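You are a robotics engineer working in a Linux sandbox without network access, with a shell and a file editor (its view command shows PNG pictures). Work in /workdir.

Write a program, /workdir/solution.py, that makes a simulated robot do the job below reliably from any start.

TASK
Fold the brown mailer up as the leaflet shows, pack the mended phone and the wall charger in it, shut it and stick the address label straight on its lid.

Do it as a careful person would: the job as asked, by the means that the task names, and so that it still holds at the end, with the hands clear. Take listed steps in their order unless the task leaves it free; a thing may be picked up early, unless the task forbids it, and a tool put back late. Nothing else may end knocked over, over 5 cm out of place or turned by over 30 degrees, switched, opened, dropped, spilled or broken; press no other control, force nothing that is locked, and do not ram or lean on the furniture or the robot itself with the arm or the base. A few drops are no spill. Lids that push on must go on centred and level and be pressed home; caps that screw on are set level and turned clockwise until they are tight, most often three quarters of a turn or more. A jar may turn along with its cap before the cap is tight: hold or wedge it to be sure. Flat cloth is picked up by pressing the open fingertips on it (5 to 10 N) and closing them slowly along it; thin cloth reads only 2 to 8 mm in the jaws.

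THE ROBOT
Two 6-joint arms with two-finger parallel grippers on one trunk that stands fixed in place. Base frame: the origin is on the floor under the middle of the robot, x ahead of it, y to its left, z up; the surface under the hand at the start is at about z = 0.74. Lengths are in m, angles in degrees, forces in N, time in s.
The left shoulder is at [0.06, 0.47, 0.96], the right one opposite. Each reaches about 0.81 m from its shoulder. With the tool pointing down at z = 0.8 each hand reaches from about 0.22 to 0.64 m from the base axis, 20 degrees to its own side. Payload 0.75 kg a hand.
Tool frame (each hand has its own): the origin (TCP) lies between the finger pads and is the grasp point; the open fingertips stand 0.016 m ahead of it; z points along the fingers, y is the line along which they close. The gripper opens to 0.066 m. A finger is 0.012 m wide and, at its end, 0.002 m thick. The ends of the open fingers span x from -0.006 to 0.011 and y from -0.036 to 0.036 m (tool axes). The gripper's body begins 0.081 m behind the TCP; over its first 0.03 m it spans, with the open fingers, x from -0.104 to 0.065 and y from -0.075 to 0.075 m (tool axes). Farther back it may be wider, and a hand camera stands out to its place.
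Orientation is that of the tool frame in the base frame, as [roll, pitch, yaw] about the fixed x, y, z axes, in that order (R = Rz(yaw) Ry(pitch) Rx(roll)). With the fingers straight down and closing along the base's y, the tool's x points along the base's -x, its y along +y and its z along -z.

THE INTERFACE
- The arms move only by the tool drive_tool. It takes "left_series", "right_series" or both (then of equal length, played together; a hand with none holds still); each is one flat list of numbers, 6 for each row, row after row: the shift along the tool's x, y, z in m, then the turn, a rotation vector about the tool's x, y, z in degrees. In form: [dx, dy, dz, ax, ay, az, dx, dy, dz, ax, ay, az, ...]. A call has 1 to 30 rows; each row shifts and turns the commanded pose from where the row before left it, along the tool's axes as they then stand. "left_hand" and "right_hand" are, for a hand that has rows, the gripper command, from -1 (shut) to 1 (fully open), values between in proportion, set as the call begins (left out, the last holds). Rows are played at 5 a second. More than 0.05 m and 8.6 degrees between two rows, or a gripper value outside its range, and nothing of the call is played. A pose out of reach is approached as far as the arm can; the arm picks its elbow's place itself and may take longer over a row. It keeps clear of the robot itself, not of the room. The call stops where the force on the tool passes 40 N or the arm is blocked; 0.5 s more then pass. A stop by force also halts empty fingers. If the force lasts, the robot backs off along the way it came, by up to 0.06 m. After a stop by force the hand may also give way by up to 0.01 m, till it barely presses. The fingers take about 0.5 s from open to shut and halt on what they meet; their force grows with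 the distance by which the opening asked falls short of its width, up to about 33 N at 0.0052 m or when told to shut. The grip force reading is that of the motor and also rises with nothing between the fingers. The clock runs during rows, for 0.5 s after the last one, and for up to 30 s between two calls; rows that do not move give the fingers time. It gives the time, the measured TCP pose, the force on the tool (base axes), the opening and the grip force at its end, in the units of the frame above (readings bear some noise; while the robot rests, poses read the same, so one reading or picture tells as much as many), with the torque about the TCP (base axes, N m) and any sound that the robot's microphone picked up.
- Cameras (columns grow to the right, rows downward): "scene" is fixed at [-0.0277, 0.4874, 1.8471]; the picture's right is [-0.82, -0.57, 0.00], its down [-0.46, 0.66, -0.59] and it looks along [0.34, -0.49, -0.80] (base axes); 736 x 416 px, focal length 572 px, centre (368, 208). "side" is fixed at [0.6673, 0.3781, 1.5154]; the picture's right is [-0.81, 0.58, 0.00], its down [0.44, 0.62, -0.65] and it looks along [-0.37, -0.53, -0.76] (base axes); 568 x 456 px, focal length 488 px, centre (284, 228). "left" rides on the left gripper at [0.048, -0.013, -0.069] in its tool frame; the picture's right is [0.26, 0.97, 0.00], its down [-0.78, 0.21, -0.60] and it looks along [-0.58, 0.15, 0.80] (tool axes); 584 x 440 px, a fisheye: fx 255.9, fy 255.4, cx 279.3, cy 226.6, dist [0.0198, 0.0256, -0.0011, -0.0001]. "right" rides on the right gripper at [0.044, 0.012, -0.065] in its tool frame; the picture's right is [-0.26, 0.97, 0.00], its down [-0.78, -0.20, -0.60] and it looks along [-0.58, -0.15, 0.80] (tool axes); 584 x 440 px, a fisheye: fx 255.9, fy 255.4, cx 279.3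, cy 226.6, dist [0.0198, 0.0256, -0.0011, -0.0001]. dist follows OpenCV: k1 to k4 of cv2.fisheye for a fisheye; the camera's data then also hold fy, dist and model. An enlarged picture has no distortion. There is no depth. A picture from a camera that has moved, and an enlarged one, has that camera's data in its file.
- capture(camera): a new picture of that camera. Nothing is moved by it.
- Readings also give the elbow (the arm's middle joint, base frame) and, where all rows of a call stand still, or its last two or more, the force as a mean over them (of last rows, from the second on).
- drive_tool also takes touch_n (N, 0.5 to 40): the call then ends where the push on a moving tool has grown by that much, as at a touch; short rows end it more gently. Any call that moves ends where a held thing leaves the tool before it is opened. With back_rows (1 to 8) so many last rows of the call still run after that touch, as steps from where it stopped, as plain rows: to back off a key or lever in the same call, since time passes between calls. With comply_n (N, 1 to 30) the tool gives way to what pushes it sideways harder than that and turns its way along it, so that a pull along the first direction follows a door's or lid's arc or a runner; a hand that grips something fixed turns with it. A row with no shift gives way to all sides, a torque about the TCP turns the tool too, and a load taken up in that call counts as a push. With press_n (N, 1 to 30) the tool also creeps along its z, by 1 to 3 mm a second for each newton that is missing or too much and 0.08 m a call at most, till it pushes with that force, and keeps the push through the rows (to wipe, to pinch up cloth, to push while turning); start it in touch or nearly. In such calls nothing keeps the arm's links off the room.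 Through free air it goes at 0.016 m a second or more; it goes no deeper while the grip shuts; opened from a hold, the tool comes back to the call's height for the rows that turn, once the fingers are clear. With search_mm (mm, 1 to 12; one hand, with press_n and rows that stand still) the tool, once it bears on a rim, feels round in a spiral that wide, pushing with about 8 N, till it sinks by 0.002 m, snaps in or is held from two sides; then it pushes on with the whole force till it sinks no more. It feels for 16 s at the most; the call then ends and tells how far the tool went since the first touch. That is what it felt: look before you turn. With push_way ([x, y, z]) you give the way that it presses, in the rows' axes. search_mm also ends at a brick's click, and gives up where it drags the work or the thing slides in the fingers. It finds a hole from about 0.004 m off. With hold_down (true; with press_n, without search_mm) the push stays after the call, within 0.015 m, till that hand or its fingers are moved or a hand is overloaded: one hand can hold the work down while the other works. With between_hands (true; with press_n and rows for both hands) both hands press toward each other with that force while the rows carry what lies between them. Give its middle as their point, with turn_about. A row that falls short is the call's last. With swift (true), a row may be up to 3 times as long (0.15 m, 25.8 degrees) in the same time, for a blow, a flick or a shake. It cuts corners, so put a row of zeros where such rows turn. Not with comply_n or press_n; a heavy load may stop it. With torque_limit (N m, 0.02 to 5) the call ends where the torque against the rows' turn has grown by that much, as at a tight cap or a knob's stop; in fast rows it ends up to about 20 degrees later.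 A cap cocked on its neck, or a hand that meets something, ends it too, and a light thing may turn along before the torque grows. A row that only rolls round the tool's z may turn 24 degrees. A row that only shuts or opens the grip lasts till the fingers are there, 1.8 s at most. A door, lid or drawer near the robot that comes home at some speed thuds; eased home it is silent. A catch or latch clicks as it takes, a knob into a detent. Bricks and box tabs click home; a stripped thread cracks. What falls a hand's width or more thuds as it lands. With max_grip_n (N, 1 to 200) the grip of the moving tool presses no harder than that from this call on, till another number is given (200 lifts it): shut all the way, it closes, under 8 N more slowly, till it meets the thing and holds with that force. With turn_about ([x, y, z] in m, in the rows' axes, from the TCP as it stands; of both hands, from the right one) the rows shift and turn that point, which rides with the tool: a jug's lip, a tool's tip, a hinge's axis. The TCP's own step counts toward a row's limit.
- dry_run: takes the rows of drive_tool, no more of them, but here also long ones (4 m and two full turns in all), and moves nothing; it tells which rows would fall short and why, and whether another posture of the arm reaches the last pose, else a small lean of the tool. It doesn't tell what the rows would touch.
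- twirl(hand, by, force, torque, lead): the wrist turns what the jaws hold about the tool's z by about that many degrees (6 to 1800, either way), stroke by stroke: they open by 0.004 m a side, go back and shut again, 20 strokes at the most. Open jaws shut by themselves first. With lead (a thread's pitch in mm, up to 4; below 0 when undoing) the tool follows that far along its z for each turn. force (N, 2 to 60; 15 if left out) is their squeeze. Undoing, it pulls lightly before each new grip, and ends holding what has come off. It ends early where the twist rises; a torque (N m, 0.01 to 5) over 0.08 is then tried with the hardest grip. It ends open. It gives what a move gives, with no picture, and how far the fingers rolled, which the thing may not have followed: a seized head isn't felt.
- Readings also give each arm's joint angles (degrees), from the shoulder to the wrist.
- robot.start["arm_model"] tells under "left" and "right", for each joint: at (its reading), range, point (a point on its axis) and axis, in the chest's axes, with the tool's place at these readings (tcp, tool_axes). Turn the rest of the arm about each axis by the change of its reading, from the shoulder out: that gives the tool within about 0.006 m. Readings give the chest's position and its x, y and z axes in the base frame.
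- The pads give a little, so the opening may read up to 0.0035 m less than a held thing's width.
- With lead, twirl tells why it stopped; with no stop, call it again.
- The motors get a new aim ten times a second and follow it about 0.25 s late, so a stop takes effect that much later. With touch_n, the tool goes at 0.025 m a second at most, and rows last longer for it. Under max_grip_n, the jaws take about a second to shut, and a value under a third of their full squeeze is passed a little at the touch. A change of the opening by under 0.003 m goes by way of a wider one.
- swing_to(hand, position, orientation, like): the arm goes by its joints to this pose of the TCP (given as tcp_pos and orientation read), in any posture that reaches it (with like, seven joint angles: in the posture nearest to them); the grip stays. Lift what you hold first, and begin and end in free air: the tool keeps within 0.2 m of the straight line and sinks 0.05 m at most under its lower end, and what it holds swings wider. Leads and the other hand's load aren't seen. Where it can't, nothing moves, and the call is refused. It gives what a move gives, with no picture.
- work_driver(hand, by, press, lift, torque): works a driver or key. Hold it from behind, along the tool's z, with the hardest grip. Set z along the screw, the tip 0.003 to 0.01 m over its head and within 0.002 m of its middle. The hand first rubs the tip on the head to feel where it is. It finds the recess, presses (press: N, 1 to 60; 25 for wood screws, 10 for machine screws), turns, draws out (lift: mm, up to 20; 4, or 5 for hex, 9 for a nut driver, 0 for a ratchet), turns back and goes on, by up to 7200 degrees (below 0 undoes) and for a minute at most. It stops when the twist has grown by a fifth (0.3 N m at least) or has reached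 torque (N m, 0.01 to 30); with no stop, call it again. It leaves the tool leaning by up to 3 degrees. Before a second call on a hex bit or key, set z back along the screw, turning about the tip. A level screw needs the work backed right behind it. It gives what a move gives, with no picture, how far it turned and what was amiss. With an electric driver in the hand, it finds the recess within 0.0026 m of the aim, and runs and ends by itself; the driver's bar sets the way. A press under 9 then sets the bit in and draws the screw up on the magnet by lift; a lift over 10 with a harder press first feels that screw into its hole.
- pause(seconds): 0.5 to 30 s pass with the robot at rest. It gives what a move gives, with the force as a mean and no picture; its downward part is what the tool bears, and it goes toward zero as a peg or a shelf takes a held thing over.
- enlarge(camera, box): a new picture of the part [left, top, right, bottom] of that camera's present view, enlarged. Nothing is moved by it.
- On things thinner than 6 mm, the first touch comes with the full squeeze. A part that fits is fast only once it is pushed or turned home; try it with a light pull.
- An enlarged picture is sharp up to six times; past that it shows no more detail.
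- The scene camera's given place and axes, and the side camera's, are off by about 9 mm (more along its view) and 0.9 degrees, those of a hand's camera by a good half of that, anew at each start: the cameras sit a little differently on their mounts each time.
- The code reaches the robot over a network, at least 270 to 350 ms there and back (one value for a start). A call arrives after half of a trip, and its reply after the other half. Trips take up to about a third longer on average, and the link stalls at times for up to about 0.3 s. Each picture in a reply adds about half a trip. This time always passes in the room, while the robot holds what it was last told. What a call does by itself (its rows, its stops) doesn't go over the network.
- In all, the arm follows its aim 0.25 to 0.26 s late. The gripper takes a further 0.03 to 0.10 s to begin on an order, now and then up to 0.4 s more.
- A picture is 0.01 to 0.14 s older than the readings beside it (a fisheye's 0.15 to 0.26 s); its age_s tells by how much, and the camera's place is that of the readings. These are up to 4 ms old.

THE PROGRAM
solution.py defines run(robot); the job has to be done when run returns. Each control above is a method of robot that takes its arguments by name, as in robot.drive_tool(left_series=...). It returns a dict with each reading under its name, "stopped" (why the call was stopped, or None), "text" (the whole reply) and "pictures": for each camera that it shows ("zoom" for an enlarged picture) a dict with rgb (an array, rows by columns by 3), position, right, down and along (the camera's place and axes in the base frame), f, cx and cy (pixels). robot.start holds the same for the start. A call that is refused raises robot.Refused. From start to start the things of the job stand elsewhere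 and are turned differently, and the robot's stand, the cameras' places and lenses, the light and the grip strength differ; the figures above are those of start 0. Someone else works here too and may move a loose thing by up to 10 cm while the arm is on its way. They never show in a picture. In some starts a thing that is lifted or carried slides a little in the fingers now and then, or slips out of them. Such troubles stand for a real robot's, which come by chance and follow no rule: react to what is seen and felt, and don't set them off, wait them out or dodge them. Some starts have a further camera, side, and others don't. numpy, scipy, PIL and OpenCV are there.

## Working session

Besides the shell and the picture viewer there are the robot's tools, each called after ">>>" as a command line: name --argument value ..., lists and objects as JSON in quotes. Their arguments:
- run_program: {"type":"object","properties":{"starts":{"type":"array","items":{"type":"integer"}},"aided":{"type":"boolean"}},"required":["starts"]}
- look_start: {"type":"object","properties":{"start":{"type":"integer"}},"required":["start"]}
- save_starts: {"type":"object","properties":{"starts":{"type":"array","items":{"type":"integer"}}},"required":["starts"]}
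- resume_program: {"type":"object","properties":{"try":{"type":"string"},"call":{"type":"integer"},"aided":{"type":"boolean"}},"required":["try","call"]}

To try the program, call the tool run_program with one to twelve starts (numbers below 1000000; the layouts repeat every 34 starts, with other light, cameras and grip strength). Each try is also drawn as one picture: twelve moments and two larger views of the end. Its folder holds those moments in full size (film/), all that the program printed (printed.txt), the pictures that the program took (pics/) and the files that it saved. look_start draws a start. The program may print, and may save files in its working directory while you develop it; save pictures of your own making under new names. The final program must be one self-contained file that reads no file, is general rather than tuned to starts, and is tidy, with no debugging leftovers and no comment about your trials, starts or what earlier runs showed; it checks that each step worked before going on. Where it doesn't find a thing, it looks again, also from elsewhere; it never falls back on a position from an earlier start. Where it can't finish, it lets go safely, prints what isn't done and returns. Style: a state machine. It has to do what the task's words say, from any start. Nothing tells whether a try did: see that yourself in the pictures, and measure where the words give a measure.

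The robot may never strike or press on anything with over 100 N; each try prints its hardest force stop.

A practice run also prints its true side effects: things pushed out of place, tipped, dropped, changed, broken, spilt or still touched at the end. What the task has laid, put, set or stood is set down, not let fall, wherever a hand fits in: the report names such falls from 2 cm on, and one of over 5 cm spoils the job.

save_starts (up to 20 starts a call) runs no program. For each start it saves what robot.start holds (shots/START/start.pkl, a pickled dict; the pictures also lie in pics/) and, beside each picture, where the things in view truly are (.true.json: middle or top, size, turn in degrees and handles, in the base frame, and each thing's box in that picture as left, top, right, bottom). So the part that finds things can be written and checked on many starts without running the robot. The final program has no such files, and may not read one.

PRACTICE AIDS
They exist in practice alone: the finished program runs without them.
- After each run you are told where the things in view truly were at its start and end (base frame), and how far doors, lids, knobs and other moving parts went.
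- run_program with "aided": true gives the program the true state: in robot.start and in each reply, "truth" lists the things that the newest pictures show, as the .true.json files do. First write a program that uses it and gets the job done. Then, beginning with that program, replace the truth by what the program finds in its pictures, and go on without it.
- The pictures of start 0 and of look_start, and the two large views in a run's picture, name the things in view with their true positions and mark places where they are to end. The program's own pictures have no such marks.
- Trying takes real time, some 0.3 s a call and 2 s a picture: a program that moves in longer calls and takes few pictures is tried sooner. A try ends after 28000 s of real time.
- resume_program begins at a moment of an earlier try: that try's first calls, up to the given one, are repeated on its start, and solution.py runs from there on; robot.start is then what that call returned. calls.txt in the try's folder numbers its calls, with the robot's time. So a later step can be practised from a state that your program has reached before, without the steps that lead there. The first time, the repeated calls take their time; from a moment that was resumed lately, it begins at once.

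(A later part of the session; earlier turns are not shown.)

```bash
cd /workdir; cat src/plan.py src/poses.py
```

```text
# ---------------------------------------------------------------- making room to work

PLACES = grid(np.arange(0.25, 0.425, 0.0125), np.arange(-0.26, 0.17, 0.02), np.arange(-135, -44, 5))
RESTS = grid(np.arange(0.22, 0.62, 0.02), np.arange(-0.5, 0.05, 0.02), np.arange(-180, 180, 30))
FLOOR = np.column_stack([PANELS['floor'].outline, np.zeros(4)])
AMPLE = 0.016
HALF_TURNS = (np.eye(4), np.diag([-1., -1, 1, 1]))
GOODS = ('phone', 'charger')
DRAG_SPOTS = ((115, 20), (115, -25), (105, 80), (100, 165), (58, 85), (58, 160), (58, 20))


def outline_points(folds):
    frames = np.array(list(panel_poses(folds).values()))
    return (np.einsum('nij,nj->ni', frames[RIM_PANEL, :3, :3], RIM) + frames[RIM_PANEL, :3, 3])[RIM_CREASE == 0][::3]


def footprint(name):
    return lattice(*np.outer(SIZES[name][:2], [-0.5, 0.5]), (0.008, 0.008), step=0.012)


class Planner(Sight):
    """Chooses places at which the hands can do a step, and moves the mailer and the goods there.

    A need is a hand, its pose in the frame of a thing and its opening."""

    def __init__(self, robot):
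        super().__init__(robot)
        self.held, self.borrowed, self.spoilt = None, None, []

    def card_margin(self, frames, but=(), off=()):
        """The room round the mailer at each of many frames; it is also to keep off open hands at the poses off."""
        edges = self.room.clearance(carried(frames, outline_points(self.folds)), but).min(1)
        margin = np.minimum(edges, self.room.support(carried(frames, FLOOR)).min(1))
        for T in off:
            k = np.flatnonzero(margin > -0.01)
            X = carried(frames[k], card_points(np.eye(4), self.folds)[::5])
            margin[k] = np.minimum(margin[k], hand_distance(T, OPEN, X.reshape(-1, 3)).reshape(X.shape[:2]).min(1).clip(0.018) - 0.013)
        return margin

    def hand_margin(self, frames, needs, margin=AMPLE, but=()):
        """The room that the needs leave, at most the given margin, for each of many frames."""
        frames = np.array(frames)
        margin = np.minimum(margin, np.full(len(frames), AMPLE))
        for side, T, _ in needs:
            k = np.flatnonzero(margin > -0.01)
            if len(k):
                margin[k] = np.minimum(margin[k], (self.arm[side].ease(frames[k] @ T) - 2) * 0.002)
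            if T[2, 3] < 0.004:
                margin[k] = np.minimum(margin[k], self.room.support(carried(frames[k], apply(T, FINGERTIPS))).min(1))
        for side, T, gap in needs:
            k = np.flatnonzero(margin > -0.01)
            X = carried(frames[k], hand_points(T, gap))
            stand = np.maximum(X[..., 0] - STAND_FRONT - 0.004, X[..., 2] - STAND_TOP).min(1)
            margin[k] = np.min([margin[k], 2 * stand, self.room.clearance(X, but).min(1) - 0.003], axis=0)
        return margin

    def best_place(self, ways, but=(), off=()):
        """Of several ways, each a list of needs, the one with most room; the place for it and its margin."""
        here = where(self.box)
        places = np.vstack([here, PLACES])
        frames = frames_at(places)
        card = np.minimum(self.card_margin(frames, but, off), AMPLE)
        tight = max(0, 0.004 - self.card_margin(frames[:1], but)[0])
        held = [self.grasp(self.holder)] if self.holder else []
        for f in (1, 0.8, 0.6, 0.4, 0.2):
            k = 1 + np.flatnonzero(card[1:] > -0.01)
            passing = frames_at(here + f * (places[k] - here))
            card[k] = np.minimum(card[k], 3 * (self.card_margin(passing, but) + tight))
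            if f in (1, 0.6):
                card[k] = self.hand_margin(passing, held, card[k], but)
        cost = 0.03 * np.linalg.norm((places - here) * [1, 1, 0.002], axis=1) + 1e-4 * np.abs(places[:, 2] + 90)
        cost[0] -= 0.007
        for place in self.spoilt:
            cost += 0.008 * np.exp(-np.sum(((places - place) / [0.04, 0.06, 15]) ** 2, 1))
        margins = np.array([self.hand_margin(frames, needs, card, but) for needs in ways.values()])
        scores = np.minimum(margins, 10 * margins) - cost - 0.001 * np.arange(len(ways))[:, None]
        way, k = np.unravel_index(scores.argmax(), scores.shape)
        return list(ways)[way], frames[k] if k else None, margins[way, k]

    def make_room(self, ways, off=()):
        """Move the mailer to where one of the ways can be done. Gives that way."""
        for _ in range(6):
            way, place, margin = self.best_place(ways, (), off)
            if margin < 0.0049 and set(GOODS) & set(self.room.things):
                other_way, other_place, wider = self.best_place(ways, GOODS)
                if wider > margin + (0.005 if margin > 0 else 0.001):
                    end = self.box if other_place is None else other_place
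                    self.clear_away(np.vstack([card_points(between(self.box, end, f), self.folds) for f in np.linspace(0, 1, 5)]
                                              + [hand_points(end @ T, gap) for _, T, gap in ways[other_way]]))
            print('room',way,None if place is None else where(place)*[1e3,1e3,1],round(margin*1000))  #dev
            if margin < -0.004:
                raise Trouble('there is no room to work')
            if place is None:
                return way
            if not self.holder and min(self.folds['front'], self.folds['back']) > 45 and self.folds['lid'] < 60:
                holds = [(s, holding(s, self.folds['front'], u, 25, tilt), 0.036) for tilt in (0, 6) for u in (45, 0, -45) for s in SIDES
                         if not 15 < self.folds[f'{s} outer'] < 80]
                (side, T, _), room = self.roomiest(holds, [self.box, place], [1, 0.2])
                if room > 0 or max(self.folds[f'{s} outer'] for s in SIDES) > 15:
                    self.take_hold(side, T)
                    continue
            self.move(place)
            if self.hand_margin([self.box], ways[way], self.card_margin(self.box[None], (), off))[0] > min(0.005, margin - 0.003):
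                return way
        raise Trouble('the mailer does not go where it is put')

    # ---- moving the mailer

    def grasp(self, side):
        return side, inv(self.box) @ self.arm[side].T, self.arm[side].gap

    def look(self, *creases, **options):
        super().look(*creases, **options)
        self.held = self.grasp(self.holder)[1] if self.holder else None

    def follow(self):
        """The mailer has gone along with the hand that holds it."""
        self.box = on_table(*where(self.arm[self.holder].T @ inv(self.held)))

    def sweep(self, side, at, way, angles, force, most):
        """Push a flap round: at gives the hand's pose for an angle and way the push. A hand that lags pushes harder."""
        for start, a in zip(angles, angles[1:]):
            for poses in ([at(x) for x in np.linspace(start, a, 4)[1:]], [at(a)], [at(a)]):
                self.work(side, poses, force * np.array(way(a)), step=0.012)
                self.follow()
                lag = (self.box @ at(a) - self.arm[side].T)[:3, 3] @ unit(self.arm[side].force)
                force = np.clip(force + 70 * (lag - 0.001), 0.5, most)
                if lag < 0.005:
                    break
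            self.st(f'{a:.0f} F{force:.1f}', side)  #dev

    def roomiest(self, needs, frames, weights=1):
        """Of several needs, the one with most room at all the frames, and its margin; earlier ones are liked better."""
        margins = np.array([(AMPLE + (self.hand_margin(frames, [need]) - AMPLE) * weights).min() for need in needs])
        k = np.argmax(np.minimum(margins, 10 * margins) - 0.001 * np.arange(len(needs)))
        return needs[k], margins[k]

    def reach(self, side, T, gap):
        """Travel to a pose in the mailer's frame, and make sure that the mailer is still there."""
        before = self.box
        self.travel(side, self.box @ T, gap)
        if not self.holder:
            self.look(near=side)
            if np.divide(apart(before, self.box), (0.012, 4)).max() > 1:
                raise Trouble('the mailer has been moved')

    def press(self, force, *needs):
        """Set fingertips on the card and bear down."""
        for side, T, gap in needs:
            self.reach(side, raised(T, 18 + 1000 * max(0, 0.0515 - T[1, 3]) * sind(self.folds['floor'])), gap)
        self.go({side: [self.box @ raised(T, h) for h in (6, 2, -1.5)] for side, T, _ in needs}, step=0.005)
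        self.folds['floor'] = 0
        self.bear_down(force, *(side for side, _, _ in needs))

    def carry(self, sides, place, weight, friction):
        """Move the hands that are on the mailer so that it comes to a place."""
        grasps = {s: inv(self.box) @ self.arm[s].goal for s in sides}
        pull = {s: (place @ T - self.box @ T)[:3, 3] for s, T in grasps.items()}
        self.go({}, force={s: friction * d / (np.linalg.norm(d) + 0.01) - weight * UP for s, d in pull.items()})
        self.go({s: [between(self.box, place, f) @ T for f in (0.25, 0.5, 0.75, 1)] for s, T in grasps.items()}, step=0.013, turn=4)
        self.box = place
        self.settle(*sides, within=0.004, tries=2)

    def move(self, place):
        """Take the mailer to a place, or as far toward it as there is room: by its front wall, or by pressing on it."""
        if self.holder:
            self.park(OTHER[self.holder], beside=place)
            self.relax(self.holder)
            self.carry([self.holder], place, 1, 0)
            return self.look()
        if self.folds['lid'] > 60:
            choices = [[(s, hand(s, [0, 0, 61], (10, 0), 180, low=True), 0.06) for s in BOTH if not self.arm[s].load]]
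        else:
            spots = DRAG_SPOTS[:None if self.folds['back'] < 8 else 2]
            choices = [[(s, on_card(s, u, v, (20, lean)), 0) for u, v in spots for lean in (-10, 15)] for s in SIDES]
        for part in (1, 0.6, 0.3):
            frames = [between(self.box, place, part * f) for f in (0, 0.5, 1)]
            needs, margins = zip(*(self.roomiest(choice, frames) for choice in choices))
            if min(margins) > 0:
                break
        sides = [side for side, _, _ in needs]
        self.park(*SIDES)
        self.press(6, *needs)
        for _ in range(3):
            self.carry(sides, frames[-1], 6, 3 / len(sides))
            self.look()
            if np.divide(apart(self.box, frames[-1]), (0.004, 2)).max() < 1:
                break
        self.lift_off(*sides)
        self.park(*sides)
        self.look()

    def take_hold(self, side, T):
        self.park(OTHER[side])
        self.reach(side, backed(T, 50), 0.036)
        self.work(side, [T], step=0.015)
        self.settle(side, within=0.002)
        if self.close(side, 0, wait=4) < 0.0008:
            raise Trouble('the front wall is not between the fingers')
        self.holder, self.folds['front'] = side, 90
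        self.look()

    def hold(self, side, u=45, lean=25):
        """Have the front wall between the fingers of this hand."""
        if self.holder == side and np.divide(apart(self.grasp(side)[1], holding(side, 90, u, lean)), (0.015, 4)).max() < 1:
            return
        self.make_room({side: [(side, holding(side, 80, u, lean), 0.036)]})
        self.let_go()
        self.take_hold(side, holding(side, self.folds['front'], u, lean))

    def let_go(self):
        side, self.holder = self.holder, None
        if side:
            self.relax(side)
            self.close(side, 0.036)
            self.back_off(side)
            self.park(side)
            self.look('front')

    # ---- moving the goods

    def grip_margin(self, name, frames, lean, mailer=True):
        """The room for the hand to grip a thing at each of many frames; the mailer may be left out."""
        margin = self.hand_margin(frames, [('right', gripping(lean, z), OPEN) for z in (5, 50)], but=[name])
        card, k = card_points(self.box, self.folds), np.flatnonzero(margin > -0.01)
        if mailer and len(k):
            X = carried(np.array(frames)[k], np.vstack([hand_points(gripping(lean, z), OPEN)[::2] for z in (5, 50)]))
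            near = cKDTree(card[card[:, 2] > TABLE + 0.006]).query(X, distance_upper_bound=0.04)[0]
            margin[k] = np.minimum(margin[k], near.min(1) - 0.014)
        return margin

    def grips(self, name, mailer=True):
        """The ways to pick a thing up: for each lean of the hand that has room, the frame in which to grip it."""
        frames = [self.room.things[name] @ turn for turn in HALF_TURNS]
        margins = {lean: self.grip_margin(name, frames, lean, mailer) for lean in (8, -8, 20, -20)}
        return {lean: frames[margin.argmax()] for lean, margin in margins.items() if margin.max() > 0.002}

    def rest_margin(self, name, frames):
        """The room round a thing at each of many frames."""
        rim = carried(frames, footprint(name))
        card = cKDTree(card_points(self.box, self.folds)[:, :2]).query(rim[..., :2])[0] - 0.008
        return np.min([self.room.support(rim) - 0.006, self.room.clearance(rim, [name]), card], axis=0).min(1)

    def fetch(self, name):
        """Slide a thing that cannot be gripped where it lies to a spot nearby where it can."""
        here = where(self.room.things[name])
        shifts = grid(np.arange(-0.12, 0.121, 0.012), np.arange(-0.12, 0.121, 0.012), [0])
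        margin = np.max([self.grip_margin(name, frames_at(here + shifts) @ turn, 8) for turn in HALF_TURNS], axis=0)
        margin = np.min([margin] + [self.rest_margin(name, frames_at(here + f * shifts)) + 0.02 * (1 - f) for f in (0.3, 0.6, 1)], axis=0)
        shift = shifts[np.argmax(margin - 0.05 * np.linalg.norm(shifts, axis=1))]
        print('fetch',name,here*[1e3,1e3,1],shift*1e3,round(margin.max()*1000))  #dev
        ends = [on_table(*here[:2] + d, -90) for d in (0, shift[:2])]
        top = SIZES[name][2] * 1000
        tips = [('right', hand('right', [0, 0, top], lean, low=True), 0) for lean in ((10, 0), (0, 25), (35, -30))]
        T = max(tips, key=lambda need: self.hand_margin(ends, [need], but=[name]).min())[1]
        self.travel('right', raised(ends[0] @ T, 20), 0)
        self.settle('right', within=0.003)
        self.go({'right': [raised(ends[0] @ T, h) for h in (5, -1)]}, step=0.005)
        self.go({}, force={'right': 20 * shift - 4 * UP}, wait=1)
        self.go({'right': raised(ends[1] @ T, -1)}, step=0.01)
        self.lift_off('right')
        self.room.things[name] = on_table(*here + shift)
        self.park('right')
        raise Again

    def pick(self, name, lean):
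        arm = self.arm['right']
        frame = self.grips(name)[lean]
        self.travel('right', frame @ gripping(lean, 45), OPEN)
        self.settle('right', within=0.003)
        found = self.find(name)
        found = min((found @ turn for turn in HALF_TURNS), key=lambda F: apart(F, frame)[1])
        if np.divide(apart(found, frame), (0.015, 12)).max() > 1:
            raise Trouble(f'the {name} has been moved')
        self.go({'right': found @ gripping(lean, 25)})
        self.settle('right', within=0.0015)
        self.go({'right': found @ gripping(lean, 5)}, step=0.008)
        if abs(self.close('right', 0, wait=5) - SIZES[name][1]) > 0.007:
            raise Trouble(f'the {name} is not between the fingers')
        self.borrowed, arm.load = (name, arm.goal), (inv(arm.goal) @ self.room.things.pop(name), SIZES[name])

    def put(self, name, T, height):
        """Set the held thing down from above, so that the hand ends at a pose."""
        self.go({'right': raised(self.arm['right'].goal, height)}, step=0.015)
        self.travel('right', raised(T, height))
        self.settle('right', within=0.002)
        self.go({'right': raised(T, 22)}, step=0.015)
        self.go({'right': T}, step=0.006, wait=1)
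        if abs(self.arm['right'].gap - SIZES[name][1]) > 0.007:
            raise Slipped(f'the {name} has slipped out')
        self.room.note(name, T @ self.arm['right'].load[0])
        self.close('right', min(OPEN, self.arm['right'].gap + 0.007), wait=3)
        self.borrowed = None
        self.go({'right': raised(T, 20)}, step=0.008)
        self.go({'right': raised(T, height + 10)})

    def put_back(self):
        """Return a carried thing to where it was taken from; if it has slipped out, expect it under the hand."""
        arm = self.arm['right']
        if self.borrowed:
            name, T = self.borrowed
            if abs(arm.gap - SIZES[name][1]) < 0.007:
                self.put(name, T, 30)
            else:
                self.room.note(name, arm.T @ arm.load[0])
                self.borrowed = arm.load = None

    def clear_away(self, used):
        """If one of the goods lies near these points, set it aside."""
        used = used[used[:, 2] < TABLE + 0.04]
        away = {name: block_distance(T, SIZES[name], used).min() for name, T in self.room.things.items() if name in GOODS}
        name = min(away, key=away.get)
        if away[name] > 0.012:
            return
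        self.let_go()
        self.find(name)
        lean = next(iter(self.grips(name)), None)
        if lean is None:
            self.fetch(name)
        frames = frames_at(RESTS)
        margin = np.minimum(self.grip_margin(name, frames, lean), self.rest_margin(name, frames) - 0.008)
        free = cKDTree(used[:, :2]).query(carried(frames, footprint(name))[..., :2])[0].min(1)
        k = np.argmax(np.minimum(free, 0.1) + 20 * np.minimum(margin, 0.006))
        print('aside',name,RESTS[k],free[k],margin[k])  #dev
        if margin[k] > 0 and free[k] > max(away[name], 0) + 0.006:
            self.pick(name, lean)
            self.put(name, frames[k] @ gripping(lean, 5.5), 30)
            self.park('right')
            raise Again

# ---------------------------------------------------------------- hand poses in the mailer's frame

def hand(side, tip, lean=(0, 0), spin=-90, finger=None, gap=66, low=False):
    """A hand pose (mm), written for the right hand and mirrored for the left.

    lean: to where the hand leans from its tip, along u and v; spin: on which side its camera is;
    finger: the tip is that of the finger on this side; low: the tip's lowest corner counts."""
    mirror = np.array([SIGN[side], 1, 1])
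    z = -unit([*np.tan(np.radians(lean)), 1]) * mirror
    R = axes(z, np.cross(-UP, np.array([cosd(spin), sind(spin), 0]) * mirror))
    p = np.array(tip, float) * mirror / 1000
    if finger is not None:
        p -= R[:, 1] * np.sign(R[:, 1] @ (np.array([*finger, 0]) * mirror)) * gap / 2000
    if low:
        p[2] += 0.005 * abs(R[2, 0]) + 0.002 * abs(R[2, 1])
    return pose(p, R)


def touching(side, name, spot, folds, lean, spin, off=0):
    """The pose that lays shut fingertips on the outer face of a panel of the right half, or off mm from it.

    Where the finger's flank would meet the panel's edge first, the tip stands that much farther off."""
    P = panel_poses(folds)[name]
    normal, edge = -P[:3, 2], apply(P, RIM[RIM_PANEL == NAMES.index(name)])
    tip = apply(P, [spot[0] / 1000, spot[1] / 1000, 0]) * 1000
    tip += normal * (np.abs(normal @ hand('right', tip, lean, spin)[:3, :2]) @ [5, 2])
    while hand_distance(hand('right', tip, lean, spin), 0, edge).min() < 0:
        tip += normal
    return hand(side, tip + off * normal, lean, spin)


def on_card(side, u, v, lean, spin=-90):
    return hand(side, [u, v, CARD * 1000], lean, spin, low=True)


def across_ear(side, lean, z=1, v=51.3, gap=62, rock=0, u=98):
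    """The open hand across a front ear, turned about the fingertip that stands v before the floor's middle."""
    turned = pose(np.array([SIGN[side] * u, -v, z]) / 1000, rot([-np.radians(lean), 0, 0]))
    return turned @ hand(side, [0, 0, 0], (rock, 0), 0, (0, 1), gap)


def tipping(grasp, a):
    """The hand that holds the front wall upright, with the floor tipped up about the back crease."""
    return pose([0, 0.103 * (1 - cosd(a)), 0.103 * sind(a)]) @ grasp


def before_front(side, a, off=0):
    """Shut fingers whose flank meets the front wall's edge."""
    return hand(side, [25, -61 - 59 * cosd(a) - off, max(6, 59 * sind(a) - 15)], (22, -5))


def on_front(side, a):
    return touching(side, 'front', (25, -96), {'front': a}, (22, -5), -90)


def behind_back(side, a, inward=0):
    """Shut fingers under the lid, then ever nearer to the back crease as the wall goes over."""
    r = np.interp(a, [85, 135, 142], [180, 70, 50]) - inward
    lean = np.interp(a, [70, 125], [58, 20]), np.interp(a, [70, 110], [0, 10])
    return hand(side, [np.interp(a, [85, 140], [45, 10]), 51.5 + r * cosd(a) + 6 * sind(a), r * sind(a) - 3 * cosd(a)], lean)


def holding(side, front, u=45, lean=25, tilt=0):
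    return hand(side, [u, -51.5 - 45 * cosd(front) + tilt / 4, 32], (lean, tilt), 180)


def on_ear(side, wall, a, off=0):
    """Shut fingers behind an ear. At a back ear they begin low, lest the wall lean in, and lean away from the lid's wing."""
    if a < 0:
        return pose([0, -WALLS[wall] * 0.05 * sind(a), 0]) @ on_ear(side, wall, 0, off)
    folds = {'front': 90, 'back': np.interp(a, [90, 165], [88, 66]), f'right {wall} ear': a}
    if wall == 'front':
        return touching(side, 'right front ear', (118, -77), folds, (53, np.interp(a, [60, 120], [0, -10])), -100, off)
    lean = np.interp(a, [0, 130], [50, 42]), np.interp(a, [0, 45, 90], [0, -12, -20])
    return touching(side, 'right back ear', (120, np.interp(a, [30, 90], [70, 77])), folds, lean, -88, off)


def on_back(side, a, off=0):
    return touching(side, 'right wing', (97, 135), {'back': a}, (55, 5), -90, off)


def under_side(side, u):
    return hand(side, [u, -12, 22], (50, 0))


def on_side(side, a, off=0):
    lean, spin = np.interp(a, [25, 45, 70, 92], [50, 42, 32, 22]), np.interp(a, [45, 70, 92], [-90, -45, 30])
    return touching(side, 'right inner', (186, -12), {'right outer': a}, (lean, 0), spin, off)


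def astride_side(side, u, z, lean, gap):
    return hand(side, [u, -8, z], (lean, -6), 90, (-1, 0), gap)


def on_roof(side, outer, top, inner, off=0):
    """The open hand's inner finger on an inner wall that is bent over already."""
    tip = apply(panel_poses({'right outer': outer, 'right top': top, 'right inner': inner})['right inner'], [0.186, 0, -off / 1000])
    return astride_side(side, tip[0] * 1000, tip[2] * 1000, 16, 48)


def on_rim(side, z, u=79.5, outer=90):
    wall = lambda a: panel_poses({f'{side} outer': a})[f'{side} outer']
    return wall(outer) @ inv(wall(90)) @ hand(side, [u, -8, z], (0, -12), 0)


def on_wing(side, a, off=0):
    folds = {'back': np.interp(a, [80, 130], [91, 84]), 'lid': np.interp(a, [70, 140], [10, -8]), 'right wing': a}
    return touching(side, 'right wing', (117, 155), folds, (55, np.interp(a, [60, 150], [0, -25])), -90, off)


def pinching_tuck(side, back, lid, tuck):
    frame = lambda **folds: panel_poses({'back': back, **folds})['tuck']
    tip = apply(frame(), [0, 0.246, CARD / 2]) * 1000
    return frame(lid=lid, tuck=tuck) @ inv(frame()) @ hand(side, [20, *tip[1:]], (20, 4), 180)


def steadying(side, z):
    return hand(side, [86, 0, z], (42, 0), 0, gap=60, low=True)


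def lid_spot(r, lid, tuck=0):
    """A spot (mm) on the outside of the tuck flap, r beyond its crease, or on the lid if r is below zero."""
    poses = panel_poses({'back': np.interp(lid, [-45, -30], [85, 89]), 'lid': lid, 'tuck': tuck})
    return apply(poses['tuck' if r > 0 else 'lid'], [0.02, 0.2102 + r / 1000, 0]) * 1000


def behind_lid(side, lid, r, lean, off=0):
    """The open hand's far finger behind the lid, r from the tuck flap's crease."""
    tip = max(lid_spot(-r, lid), lid_spot(0, lid) - r * np.array([0, sind(lean), cosd(lean)]), key=lambda p: p[1])
    return hand(side, tip + [0, off, 0], (10, lean), 180, (0, 1))


def astride_lid(side, lid, tuck, a, b):
    """One finger on the lid and one on the tuck flap, a and b from their crease: the pose and the opening."""
    A, B = lid_spot(-a, lid), lid_spot(b, lid, tuck)
    gap = np.linalg.norm(A - B)
    return hand(side, A, (10, np.degrees(np.arcsin((B[2] - A[2]) / gap))), 180, (0, 1), gap), gap / 1000


def on_lid(side, lid, lean=0, gap=66):
    return hand(side, lid_spot(-47, lid), (10, lean), 180, (0, 1), gap)


def gripping(lean, z):
    """The right hand across the middle of a thing that lies with its length along u."""
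    return hand('right', [0, 0, z], (lean, 0), 180)


def pinching_label(swing, spin, back=0, up=0):
    """The left hand at the near end of the label, in the label's frame; it may swing about its closing line."""
    T = hand('left', [0, -28 - back, up], (0, -50), spin)
    return T @ pose(R=rot([0, np.radians(swing), 0]))


LABEL_SPOT = pose([0.016, 0, 0.061])
WATCHING = LABEL_SPOT @ hand('right', [55, 50, 75], (35, 25), 180)
LABEL_GRIPS = ((0, 0), (0, 180), (20, 0), (-20, 180), (40, 0), (-40, 180), (-40, 0), (40, 180))


def laying(grip, a, up=0, back=0):
    """The hand that holds the label by its near end, with its far end on the lid and a degrees between them."""
    return LABEL_SPOT @ pinching_label(*grip, 66 * cosd(a) - 65 + back, 66 * sind(a) + up)


def label_in_fingers(grip):
    """The label's frame in that of the hand, once it stands straight out from the fingers."""
    return inv(pinching_label(*grip)) @ pose([0, -0.028, 0], rot([np.radians(-40), 0, 0])) @ pose([0, 0.028, 0])


def on_label(u=0, v=25, z=0):
    return LABEL_SPOT @ hand('right', [u, v, z], (25, 28), 180, low=True)


def dabbing(v, z=0):
    return LABEL_SPOT @ hand('right', [0, v, z], (0, 0), -90)
```

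```bash
cd /workdir; sed -n 1,320p src/job.py
```

```text
# ---------------------------------------------------------------- the job

ROLLING = ((82, 82, 12, 45, 1), (73, 72, 5, 45, 2), (69, 62, 0, 45, 4), (69, 59, 0, 45, 4.5), (48, 60, 0, 49, 1.5),
           (47, 50, 0, 48, 1), (52, 38, 0, 42, 1), (58, 26, 0, 34, 1), (59, 11, 0, 32, 0))   # u, z, lean, opening, force
TILTING = ((-35, 16, 0), (-20, 16, 3), (-5, 16, 15), (8, 17, 28), (16, 20, 36), (24, 23, 36))
TUCKING = ((28, 68, 26, 38), (35, 82, 33, 36), (42, 96, 40, 35), (49, 108, 46, 34), (57, 116, 50, 34), (66, 114, 51, 32),
           (74, 108, 49, 24), (80, 102, 47, 15))


class Job(Planner):
    """The states. Each looks, does what is left of its step, checks it and names the next state."""

    def __init__(self, robot):
        super().__init__(robot)
        self.packed, self.label_grip, self.labelled, self.failures = [], None, False, Counter()

    def survey(self):
        """Find the blank, look at it from all round to learn the true places of hands and cameras, and map the table."""
        for side, arm in self.arm.items():
            self.swing(side, arm.q)
        score, box = find_blank([self.capture(name) for name in self.cameras])
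        if score > 0.35:
            self.box = box
        pictures = self.tour()
        self.keep('tour', pictures)  #dev
        score, self.box = find_blank(pictures)
        if score < 0.3 or self.calibrate(pictures) < 5:
            raise Trouble('the flat mailer is not found')
        pictures = [p for p in pictures if p.name in SIDES or p.name in self.trusted]
        table, heights = relief(pictures, self.box)
        allowed = {name: table if name == 'label' else open_cells(table, heights) for name in TOPS}
        things = {name: self.search(name, pictures, allowed[name], grid((0.3, 0.4), (-0.3, 0.3, 0))) for name in TOPS}
        self.room = Room(table, heights, things)
        return 'clear_table'

    def clear_table(self):
        """Set aside goods that lie close to the blank or where the open lid will be."""
        self.clear_away(np.vstack([card_points(self.box, self.folds), grid(np.arange(0.3, 0.58, 0.012), np.arange(-0.12, 0.2, 0.012), [TABLE])]))
        return 'crease_front'

    def expect(self, least, *creases):
        """Look at these creases; they have to be folded at least so far."""
        self.look(*creases, closely=True)
        for crease in creases:
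            if self.folds[crease] < least:
                raise Trouble(f'the {crease} stands at {self.folds[crease]:.0f} degrees')

    def crease_front(self):
        """Give the front wall a first bend, so that a finger can push it up."""
        self.look('front')
        if self.folds['front'] > 16:
            return 'stand_front'
        floor = lambda s: (s, on_card(s, 62, -5, (32, 0)), 0)
        turns = ((-2, 0, 98), (56, 0, 98), (26, 22, 98), (0, 22, 98), (0, 10, 146))
        side = self.make_room({s: [floor(OTHER[s])] + [(s, across_ear(s, a, rock=rock, u=u), OPEN) for a, rock, u in turns] for s in BOTH})
        self.park(side)
        self.press(10, floor(OTHER[side]))
        for lean in (-2, -1, -3, -2):
            self.lever(side, lean)
            self.look('front', closely=True)
            if self.folds['front'] > 16:
                break
        self.park(side)
        self.lift_off(OTHER[side])
        self.park(OTHER[side])
        self.expect(16, 'front')
        return 'stand_front'

    def lever(self, side, lean):
        """Grip a front ear by its edges, with one fingertip in the slit beside it, and turn it about the front crease."""
        arm, at = self.arm[side], lambda *args, **more: across_ear(side, *args, **more)
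        self.travel(side, self.box @ at(lean, 18 + 59 * sind(self.folds['front'])), 0.062)
        self.work(side, [at(lean, 10)], step=0.006)
        self.settle(side)
        self.look(near=side)
        self.work(side, [at(lean, 4)])
        self.settle(side)
        self.work(side, [at(lean)], step=0.003)
        try:
            self.bear_down(14, side)
            self.st('landed', side)  #dev
            for squeeze in (20, 26):
                self.close(side, 0.042, squeeze, wait=6)
            self.st('squeezed', side)  #dev
            for angles, force in (((4, 10), 15), ((16, 22, 28), 15), ((34, 40, 46), 15), ((51, 56), 11), ((48, 40, 32, 26), 3)):
                if 0.0495 < arm.gap < 0.0545:
                    self.work(side, [at(a, 1, 53.5, arm.gap * 1000) for a in angles], (0, 0, -force), sliding=True)
                    self.st('turned', side)  #dev
                    lean = angles[-1]
            self.folds['front'] = 22 * (lean == 26)
        finally:
            self.rock_out(side)

    def rock_out(self, side):
        """Open the fingers, rock the one that is wedged in the slit loose and draw it out at the slit's end."""
        arm = self.arm[side]
        T = inv(self.box) @ arm.T
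        lean = np.degrees(np.arcsin(-T[1, 2]))
        v = -T[1, 3] * 1000 - arm.gap * 500 * cosd(lean)
        self.work(side, [across_ear(side, lean, 1.5, v, 58)], (0, 0, 0), 0.058, wait=1, sliding=True)
        self.work(side, [across_ear(side, lean, z, v, 58, rock) for z, rock in ((2, 8), (4, 22), (6, 0))], (0, 0, 2), sliding=True)
        self.work(side, [across_ear(side, lean, z, v, 58, rock, u) for z, rock, u in ((7, 15, 108), (8, 0, 125), (9, 10, 142))],
                  (2, 0, 1), step=0.008, sliding=True)
        self.st('rocked', side)  #dev
        self.work(side, [across_ear(side, lean, 35, v, 58, 10, 146)], (0, 0, 0), step=0.01, sliding=True)

    def crease_back(self):
        """With the back wall held flat, tip the floor up by the front wall."""
        wall = lambda s: (s, on_card(s, 45, 95, (28, 8)), 0)
        needs = lambda s: [wall(OTHER[s])] + [(s, tipping(holding(s, 90), a), 0.036) for a in (0, 40, 76)]
        side = self.make_room({s: needs(s) for s in BOTH})
        other = OTHER[side]
        self.hold(side)
        self.make_room({side: needs(side)})
        grasp = self.grasp(side)[1]
        self.press(12, wall(other))
        self.work(side, [tipping(grasp, a) for a in range(4, 61, 8)], (0, 0, 0), step=0.016)
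        for a in (66, 71, 76, 80):
            self.work(side, [tipping(grasp, a)], step=0.016)
            if self.grasp(side)[1][1, 3] > tipping(grasp, 65)[1, 3]:
                break
        self.st('tipped')  #dev
        self.work(side, [tipping(grasp, a) for a in (62, 52, 40)], step=0.016)
        self.relax(other)
        self.go({other: self.box @ hand(other, [120, 60, 110], (28, 0)), side: self.box @ tipping(grasp, 20)}, step=0.02)
        self.work(side, [tipping(grasp, a) for a in (10, 0)], step=0.016)
        self.folds['back'] = 30
        self.park(other)
        self.expect(21, 'back')
        self.let_go()
        return 'stand_front'

    def stand_front(self):
        """Push the front wall over, with the floor held down, so far that it stays upright."""
        start = self.folds['front']
        if start < 14:
            return 'crease_front'
        if start > 72:
            return 'stand_back' if self.folds['back'] > 20 else 'crease_back'
        floor = lambda s: (s, on_card(s, 54, 30, (28, 0)), 0)
        side = self.make_room({s: [floor(OTHER[s]), (s, before_front(s, start, 12), 0), (s, on_front(s, 155), 0)] for s in BOTH})
        other = OTHER[side]
        self.let_go()
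        self.park(side)
        self.press(16, floor(other))
        self.reach(side, raised(before_front(side, start, 12), 45), 0)
        self.work(side, [before_front(side, start, 12)], step=0.015)
        self.settle(side, within=0.002)
        for a in (a for a in (start + 1, 40, 60, 90, 120, 140, 150, 155) if a > start):
            push = self.box[:3, :3] @ (np.array([0, min(2.5 / sind(a) + 1.5, 8), 0]) if a < 70 else 2.5 * np.array([0, sind(a), cosd(a)]))
            poses = [before_front(side, x) if x < 65 else on_front(side, x) for x in np.linspace(start, a, 4)[1:]]
            self.go({side: [self.box @ T for T in poses]}, step=0.012, force={side: push, other: -16 * UP - push * [0.4, 0.4, 0]})
            if a<95: self.st('push',side)  #dev
            start = a
        self.st('front')  #dev
        self.go({side: [self.box @ on_front(side, a) for a in np.linspace(155, 70, 8)]}, force={side: np.zeros(3), other: -16 * UP})
        self.work(side, [raised(on_front(side, 70), 40)])
        self.folds['front'] = 80
        self.lift_off(other)
        self.park(other, side)
        self.expect(72, 'front')
        return 'stand_front'

    def stand_back(self):
        """Push the lid over from behind, so far that the back wall stays upright."""
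        start = min(self.folds['back'], 80) - 9
        wall = lambda s: (s, on_card(s, 160, 0, (25, 0), 180), 0.06)
        side = self.make_room({s: [wall(OTHER[s]), (s, backed(behind_back(s, start), 45), 0)]
                               + [(s, behind_back(s, a), 0) for a in (start, 60, 80, 95, 110, 125, 155)] for s in BOTH})
        self.let_go()
        self.press(15, wall(OTHER[side]))
        self.travel(side, self.box @ backed(behind_back(side, start), 45), 0)
        self.work(side, [behind_back(side, start)], step=0.015)
        push = lambda a, force: force * np.array([0, -sind(a), cosd(a)])
        for a, force in ((90, 0.5), (120, 1), (142, 2)):
            self.work(side, [behind_back(side, x) for x in np.linspace(start, a, 7)], push(a, force), step=0.025, wait=1)
            start = a
        inward, force = 0, 1
        while force < 18:
            v, z = apply(inv(self.box), self.arm[side].T[:3, 3])[1:] - [0.0515, 0]
            a, inward = np.degrees(np.arctan2(z, v)) + 10, np.clip(inward + 600 * (np.hypot(v, z) - 0.051) * (force > 1), 0, 7)
            if a > 159.5:
                break
            force += np.clip((160 - a) / 3, 1, 2)
            self.work(side, [behind_back(side, a, inward)], push(a, force), step=0.008, wait=4, sliding=True)
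            if force>10: self.st(f'F{force:.0f} a{a:.0f} in{inward:.0f}', side)  #dev
        self.work(side, [behind_back(side, 146)], (0, 0, 0))
        self.work(side, [behind_back(side, a) for a in np.linspace(140, 80, 10)] + [backed(behind_back(side, 80), 80)])
        self.folds['back'] = 90
        self.lift_off(OTHER[side])
        self.park(OTHER[side], side)
        self.look('front')
        self.expect(85 - 4 * self.failures['stand_back'], 'back')
        return 'fold_ears'

    def steady(self, side, needs, *grip):
        """Have the other hand hold the mailer down where this one has room for its needs."""
        self.hold(OTHER[side], *grip)
        self.make_room({side: needs})
        self.bear_down(8, OTHER[side])
        self.follow()

    def fold_ears(self):
        """Push each ear in past square, so that it springs back to square."""
        self.look(*(f'{side} {wall} ear' for side in SIDES for wall in WALLS))
        for side in SIDES:
            for wall, v in WALLS.items():
                ear = f'{side} {wall} ear'
                if self.folds[ear] > 72:
                    continue
                start = self.folds[ear]
                near = on_ear(side, wall, start, 14)
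                self.steady(side, [(side, T, 0) for T in (backed(near, 40), near)]
                            + [(side, on_ear(side, wall, a), 0) for a in (0, 30, 60, 90, 130, 165)])
                self.travel(side, self.box @ backed(near, 40), 0)
                self.work(side, [near], step=0.015)
                self.settle(side, within=0.002)
                self.sweep(side, lambda a: on_ear(side, wall, a), lambda a: (-sind(a), -v * cosd(a), 0),
                           [start - 10] + [a for a in (-5, 20, 50, 90, 130, 165) if a > start + 8], 1.4, 4)
                self.work(side, [on_ear(side, wall, a) for a in (135, 110, 95, 85)] + [backed(on_ear(side, wall, 85), 60)], (0, 0, 0), step=0.012)
                self.folds[ear] = 82
                self.expect(72, ear)
            self.right_back(side)
        return 'fold_sides'

    def right_back(self, side):
        """Ease the back wall upright again, if it has been drawn back."""
        if self.folds['back'] < 85 and self.holder == OTHER[side]:
            near = on_back(side, self.folds['back'], 12)
            self.steady(side, [(side, T, 0) for T in (backed(near, 70), near, on_back(side, 96))])
            self.travel(side, self.box @ backed(near, 70), 0)
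            self.work(side, [near], step=0.02)
            self.work(side, [on_back(side, 99)], (0, -1, 0), step=0.005)
            self.work(side, [on_back(side, 86, 6)], (0, 0, 0), step=0.004)
            self.work(side, [backed(on_back(side, 86, 12), 70)])
            self.folds['back'] = 88
            self.look('back')

    def fold_sides(self):
        """Raise each outer wall and roll its inner wall over the ears till the tab clicks into its slot."""
        for side in BOTH:
            chain = [f'{side} {part}' for part in ('outer', 'top', 'inner')]
            if self.folds[chain[0]] > 80:
                continue
            outer, top, inner = (self.folds[crease] for crease in chain)
            rolling = [(side, astride_side(side, *ROLLING[k][:4]), 0.049) for k in (0, -1)] + [(side, on_rim(side, 60), 0)]
            if top + inner > 45:
                self.steady(side, rolling + [(side, on_roof(side, outer, top, inner, 15), 0.048), (side, on_rim(side, 80, 84, outer), 0)])
                self.crease_rim(side, outer)
                top = 50
                self.travel(side, self.box @ on_roof(side, outer, top, inner, 15), 0.048)
                self.settle(side, within=0.002, tries=2)
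                self.work(side, [on_roof(side, a, top, inner, -3) for a in np.linspace(outer, 86, 5)], (-0.5, 0, -0.5), step=0.008, sliding=True)
                self.st('roof', side)  #dev
                self.roll_side(side, ROLLING[4:])
            else:
                first = [under_side(side, 235), under_side(side, 182)] if outer < 22 else [on_side(side, outer, 25)]
                self.steady(side, rolling + [(side, T, 0) for T in first + [on_side(side, 50), on_side(side, 92)]])
                self.travel(side, self.box @ first[0], 0)
                self.raise_side(side)
                self.roll_side(side, ROLLING)
            self.folds.update({f'{side} {part}': 90 for part in ROLLED}, back=86)
            self.park(side)
            self.expect(80, chain[0])
        return 'fold_wings'

    def crease_rim(self, side, outer):
        """Draw a side that has sprung open upright by its corner, and press its rim flat."""
        self.travel(side, self.box @ on_rim(side, 80, 84, outer), 0)
        self.settle(side)
        for a in np.linspace(outer, 90, 4):
            self.work(side, [on_rim(side, 65, 84, a)], (-2.5 * cosd(a) - sind(a), 0, -2.5 * sind(a) + cosd(a)), step=0.005)
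        self.st('drawn', side)  #dev
        self.work(side, [on_rim(side, 60, 81)], (0, 0, -9), step=0.003, wait=1)
        self.st('flat', side)  #dev
        self.work(side, [on_rim(side, z, 84, a) for z, a in ((64, 85), (68, 68), (85, 55))], (0, 0, 0), step=0.008)

    def raise_side(self, side):
        """Tilt the mailer so that a finger gets under the flat side, and sweep that up."""
        other = OTHER[side]
        home, start = self.arm[other].goal, self.folds[f'{side} outer']
        reach, most = (0.212, 12) if self.folds[f'{other} outer'] < 45 else (0.09, 15)
        edge = self.box @ pose([-SIGN[side] * reach, 0, 0])
        tilted = lambda a: edge @ pose(R=rot([0, -SIGN[side] * np.radians(a), 0])) @ inv(edge) @ home
        if start < 22:
            self.go({other: [tilted(a) for a in (4, 8, most)]}, force={other: np.zeros(3)})
            self.work(side, [under_side(side, 182)], step=0.012)
            self.go({side: [self.box @ on_side(side, a) for a in (22, 30, 38)], other: [tilted(a) for a in (8, 4, 0)]}, step=0.012)
            self.bear_down(8, other)
            self.follow()
            start = 38
        self.st('lowered')  #dev
        for a in (max(start, 65), 92):
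            self.work(side, [on_side(side, x) for x in np.linspace(start, a, 4)], (-0.7 * sind(a), 0, 0.7 * cosd(a)), step=0.015)
            self.follow()
            start = a
        self.st('up')  #dev
        self.folds[f'{side} outer'] = 88
        self.look(near=side)
        self.work(side, [astride_side(side, 88, 100, 15, 0)])
        self.settle(side, within=0.002, tries=2)

    def roll_side(self, side, stages):
        """One finger keeps the outer wall up while the other turns the inner wall down and closes it against the ears."""
        at = lambda *args: astride_side(side, *args)
        gently = {'max_grip_n': 25, 'sliding': True}
        for u, z, lean, gap, force in stages:
            self.work(side, [at(u, z, lean, gap)], (0, 0, -force), gap / 1000, step=0.008, **gently)
            if z in (62,59,50,11): self.st('roll',side)  #dev
        self.work(side, [at(90 - gap, z, 0, gap) for gap, z in ((26, 11), (20, 13), (14, 15), (9, 17))], (0, 0, 1), 0,
                  step=0.004, wait=3, **gently)
        self.st('closed', side)  #dev
        self.work(side, [at(81, 12, 0, 9)], (0, 0, -7), step=0.003, sliding=True)
        self.st('down', side)  #dev
        self.close(side, 0.0085, wait=3)
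        self.st('eased', side)  #dev
        self.relax(side)
        self.close(side, 0.03)
        self.st('open', side)  #dev
```

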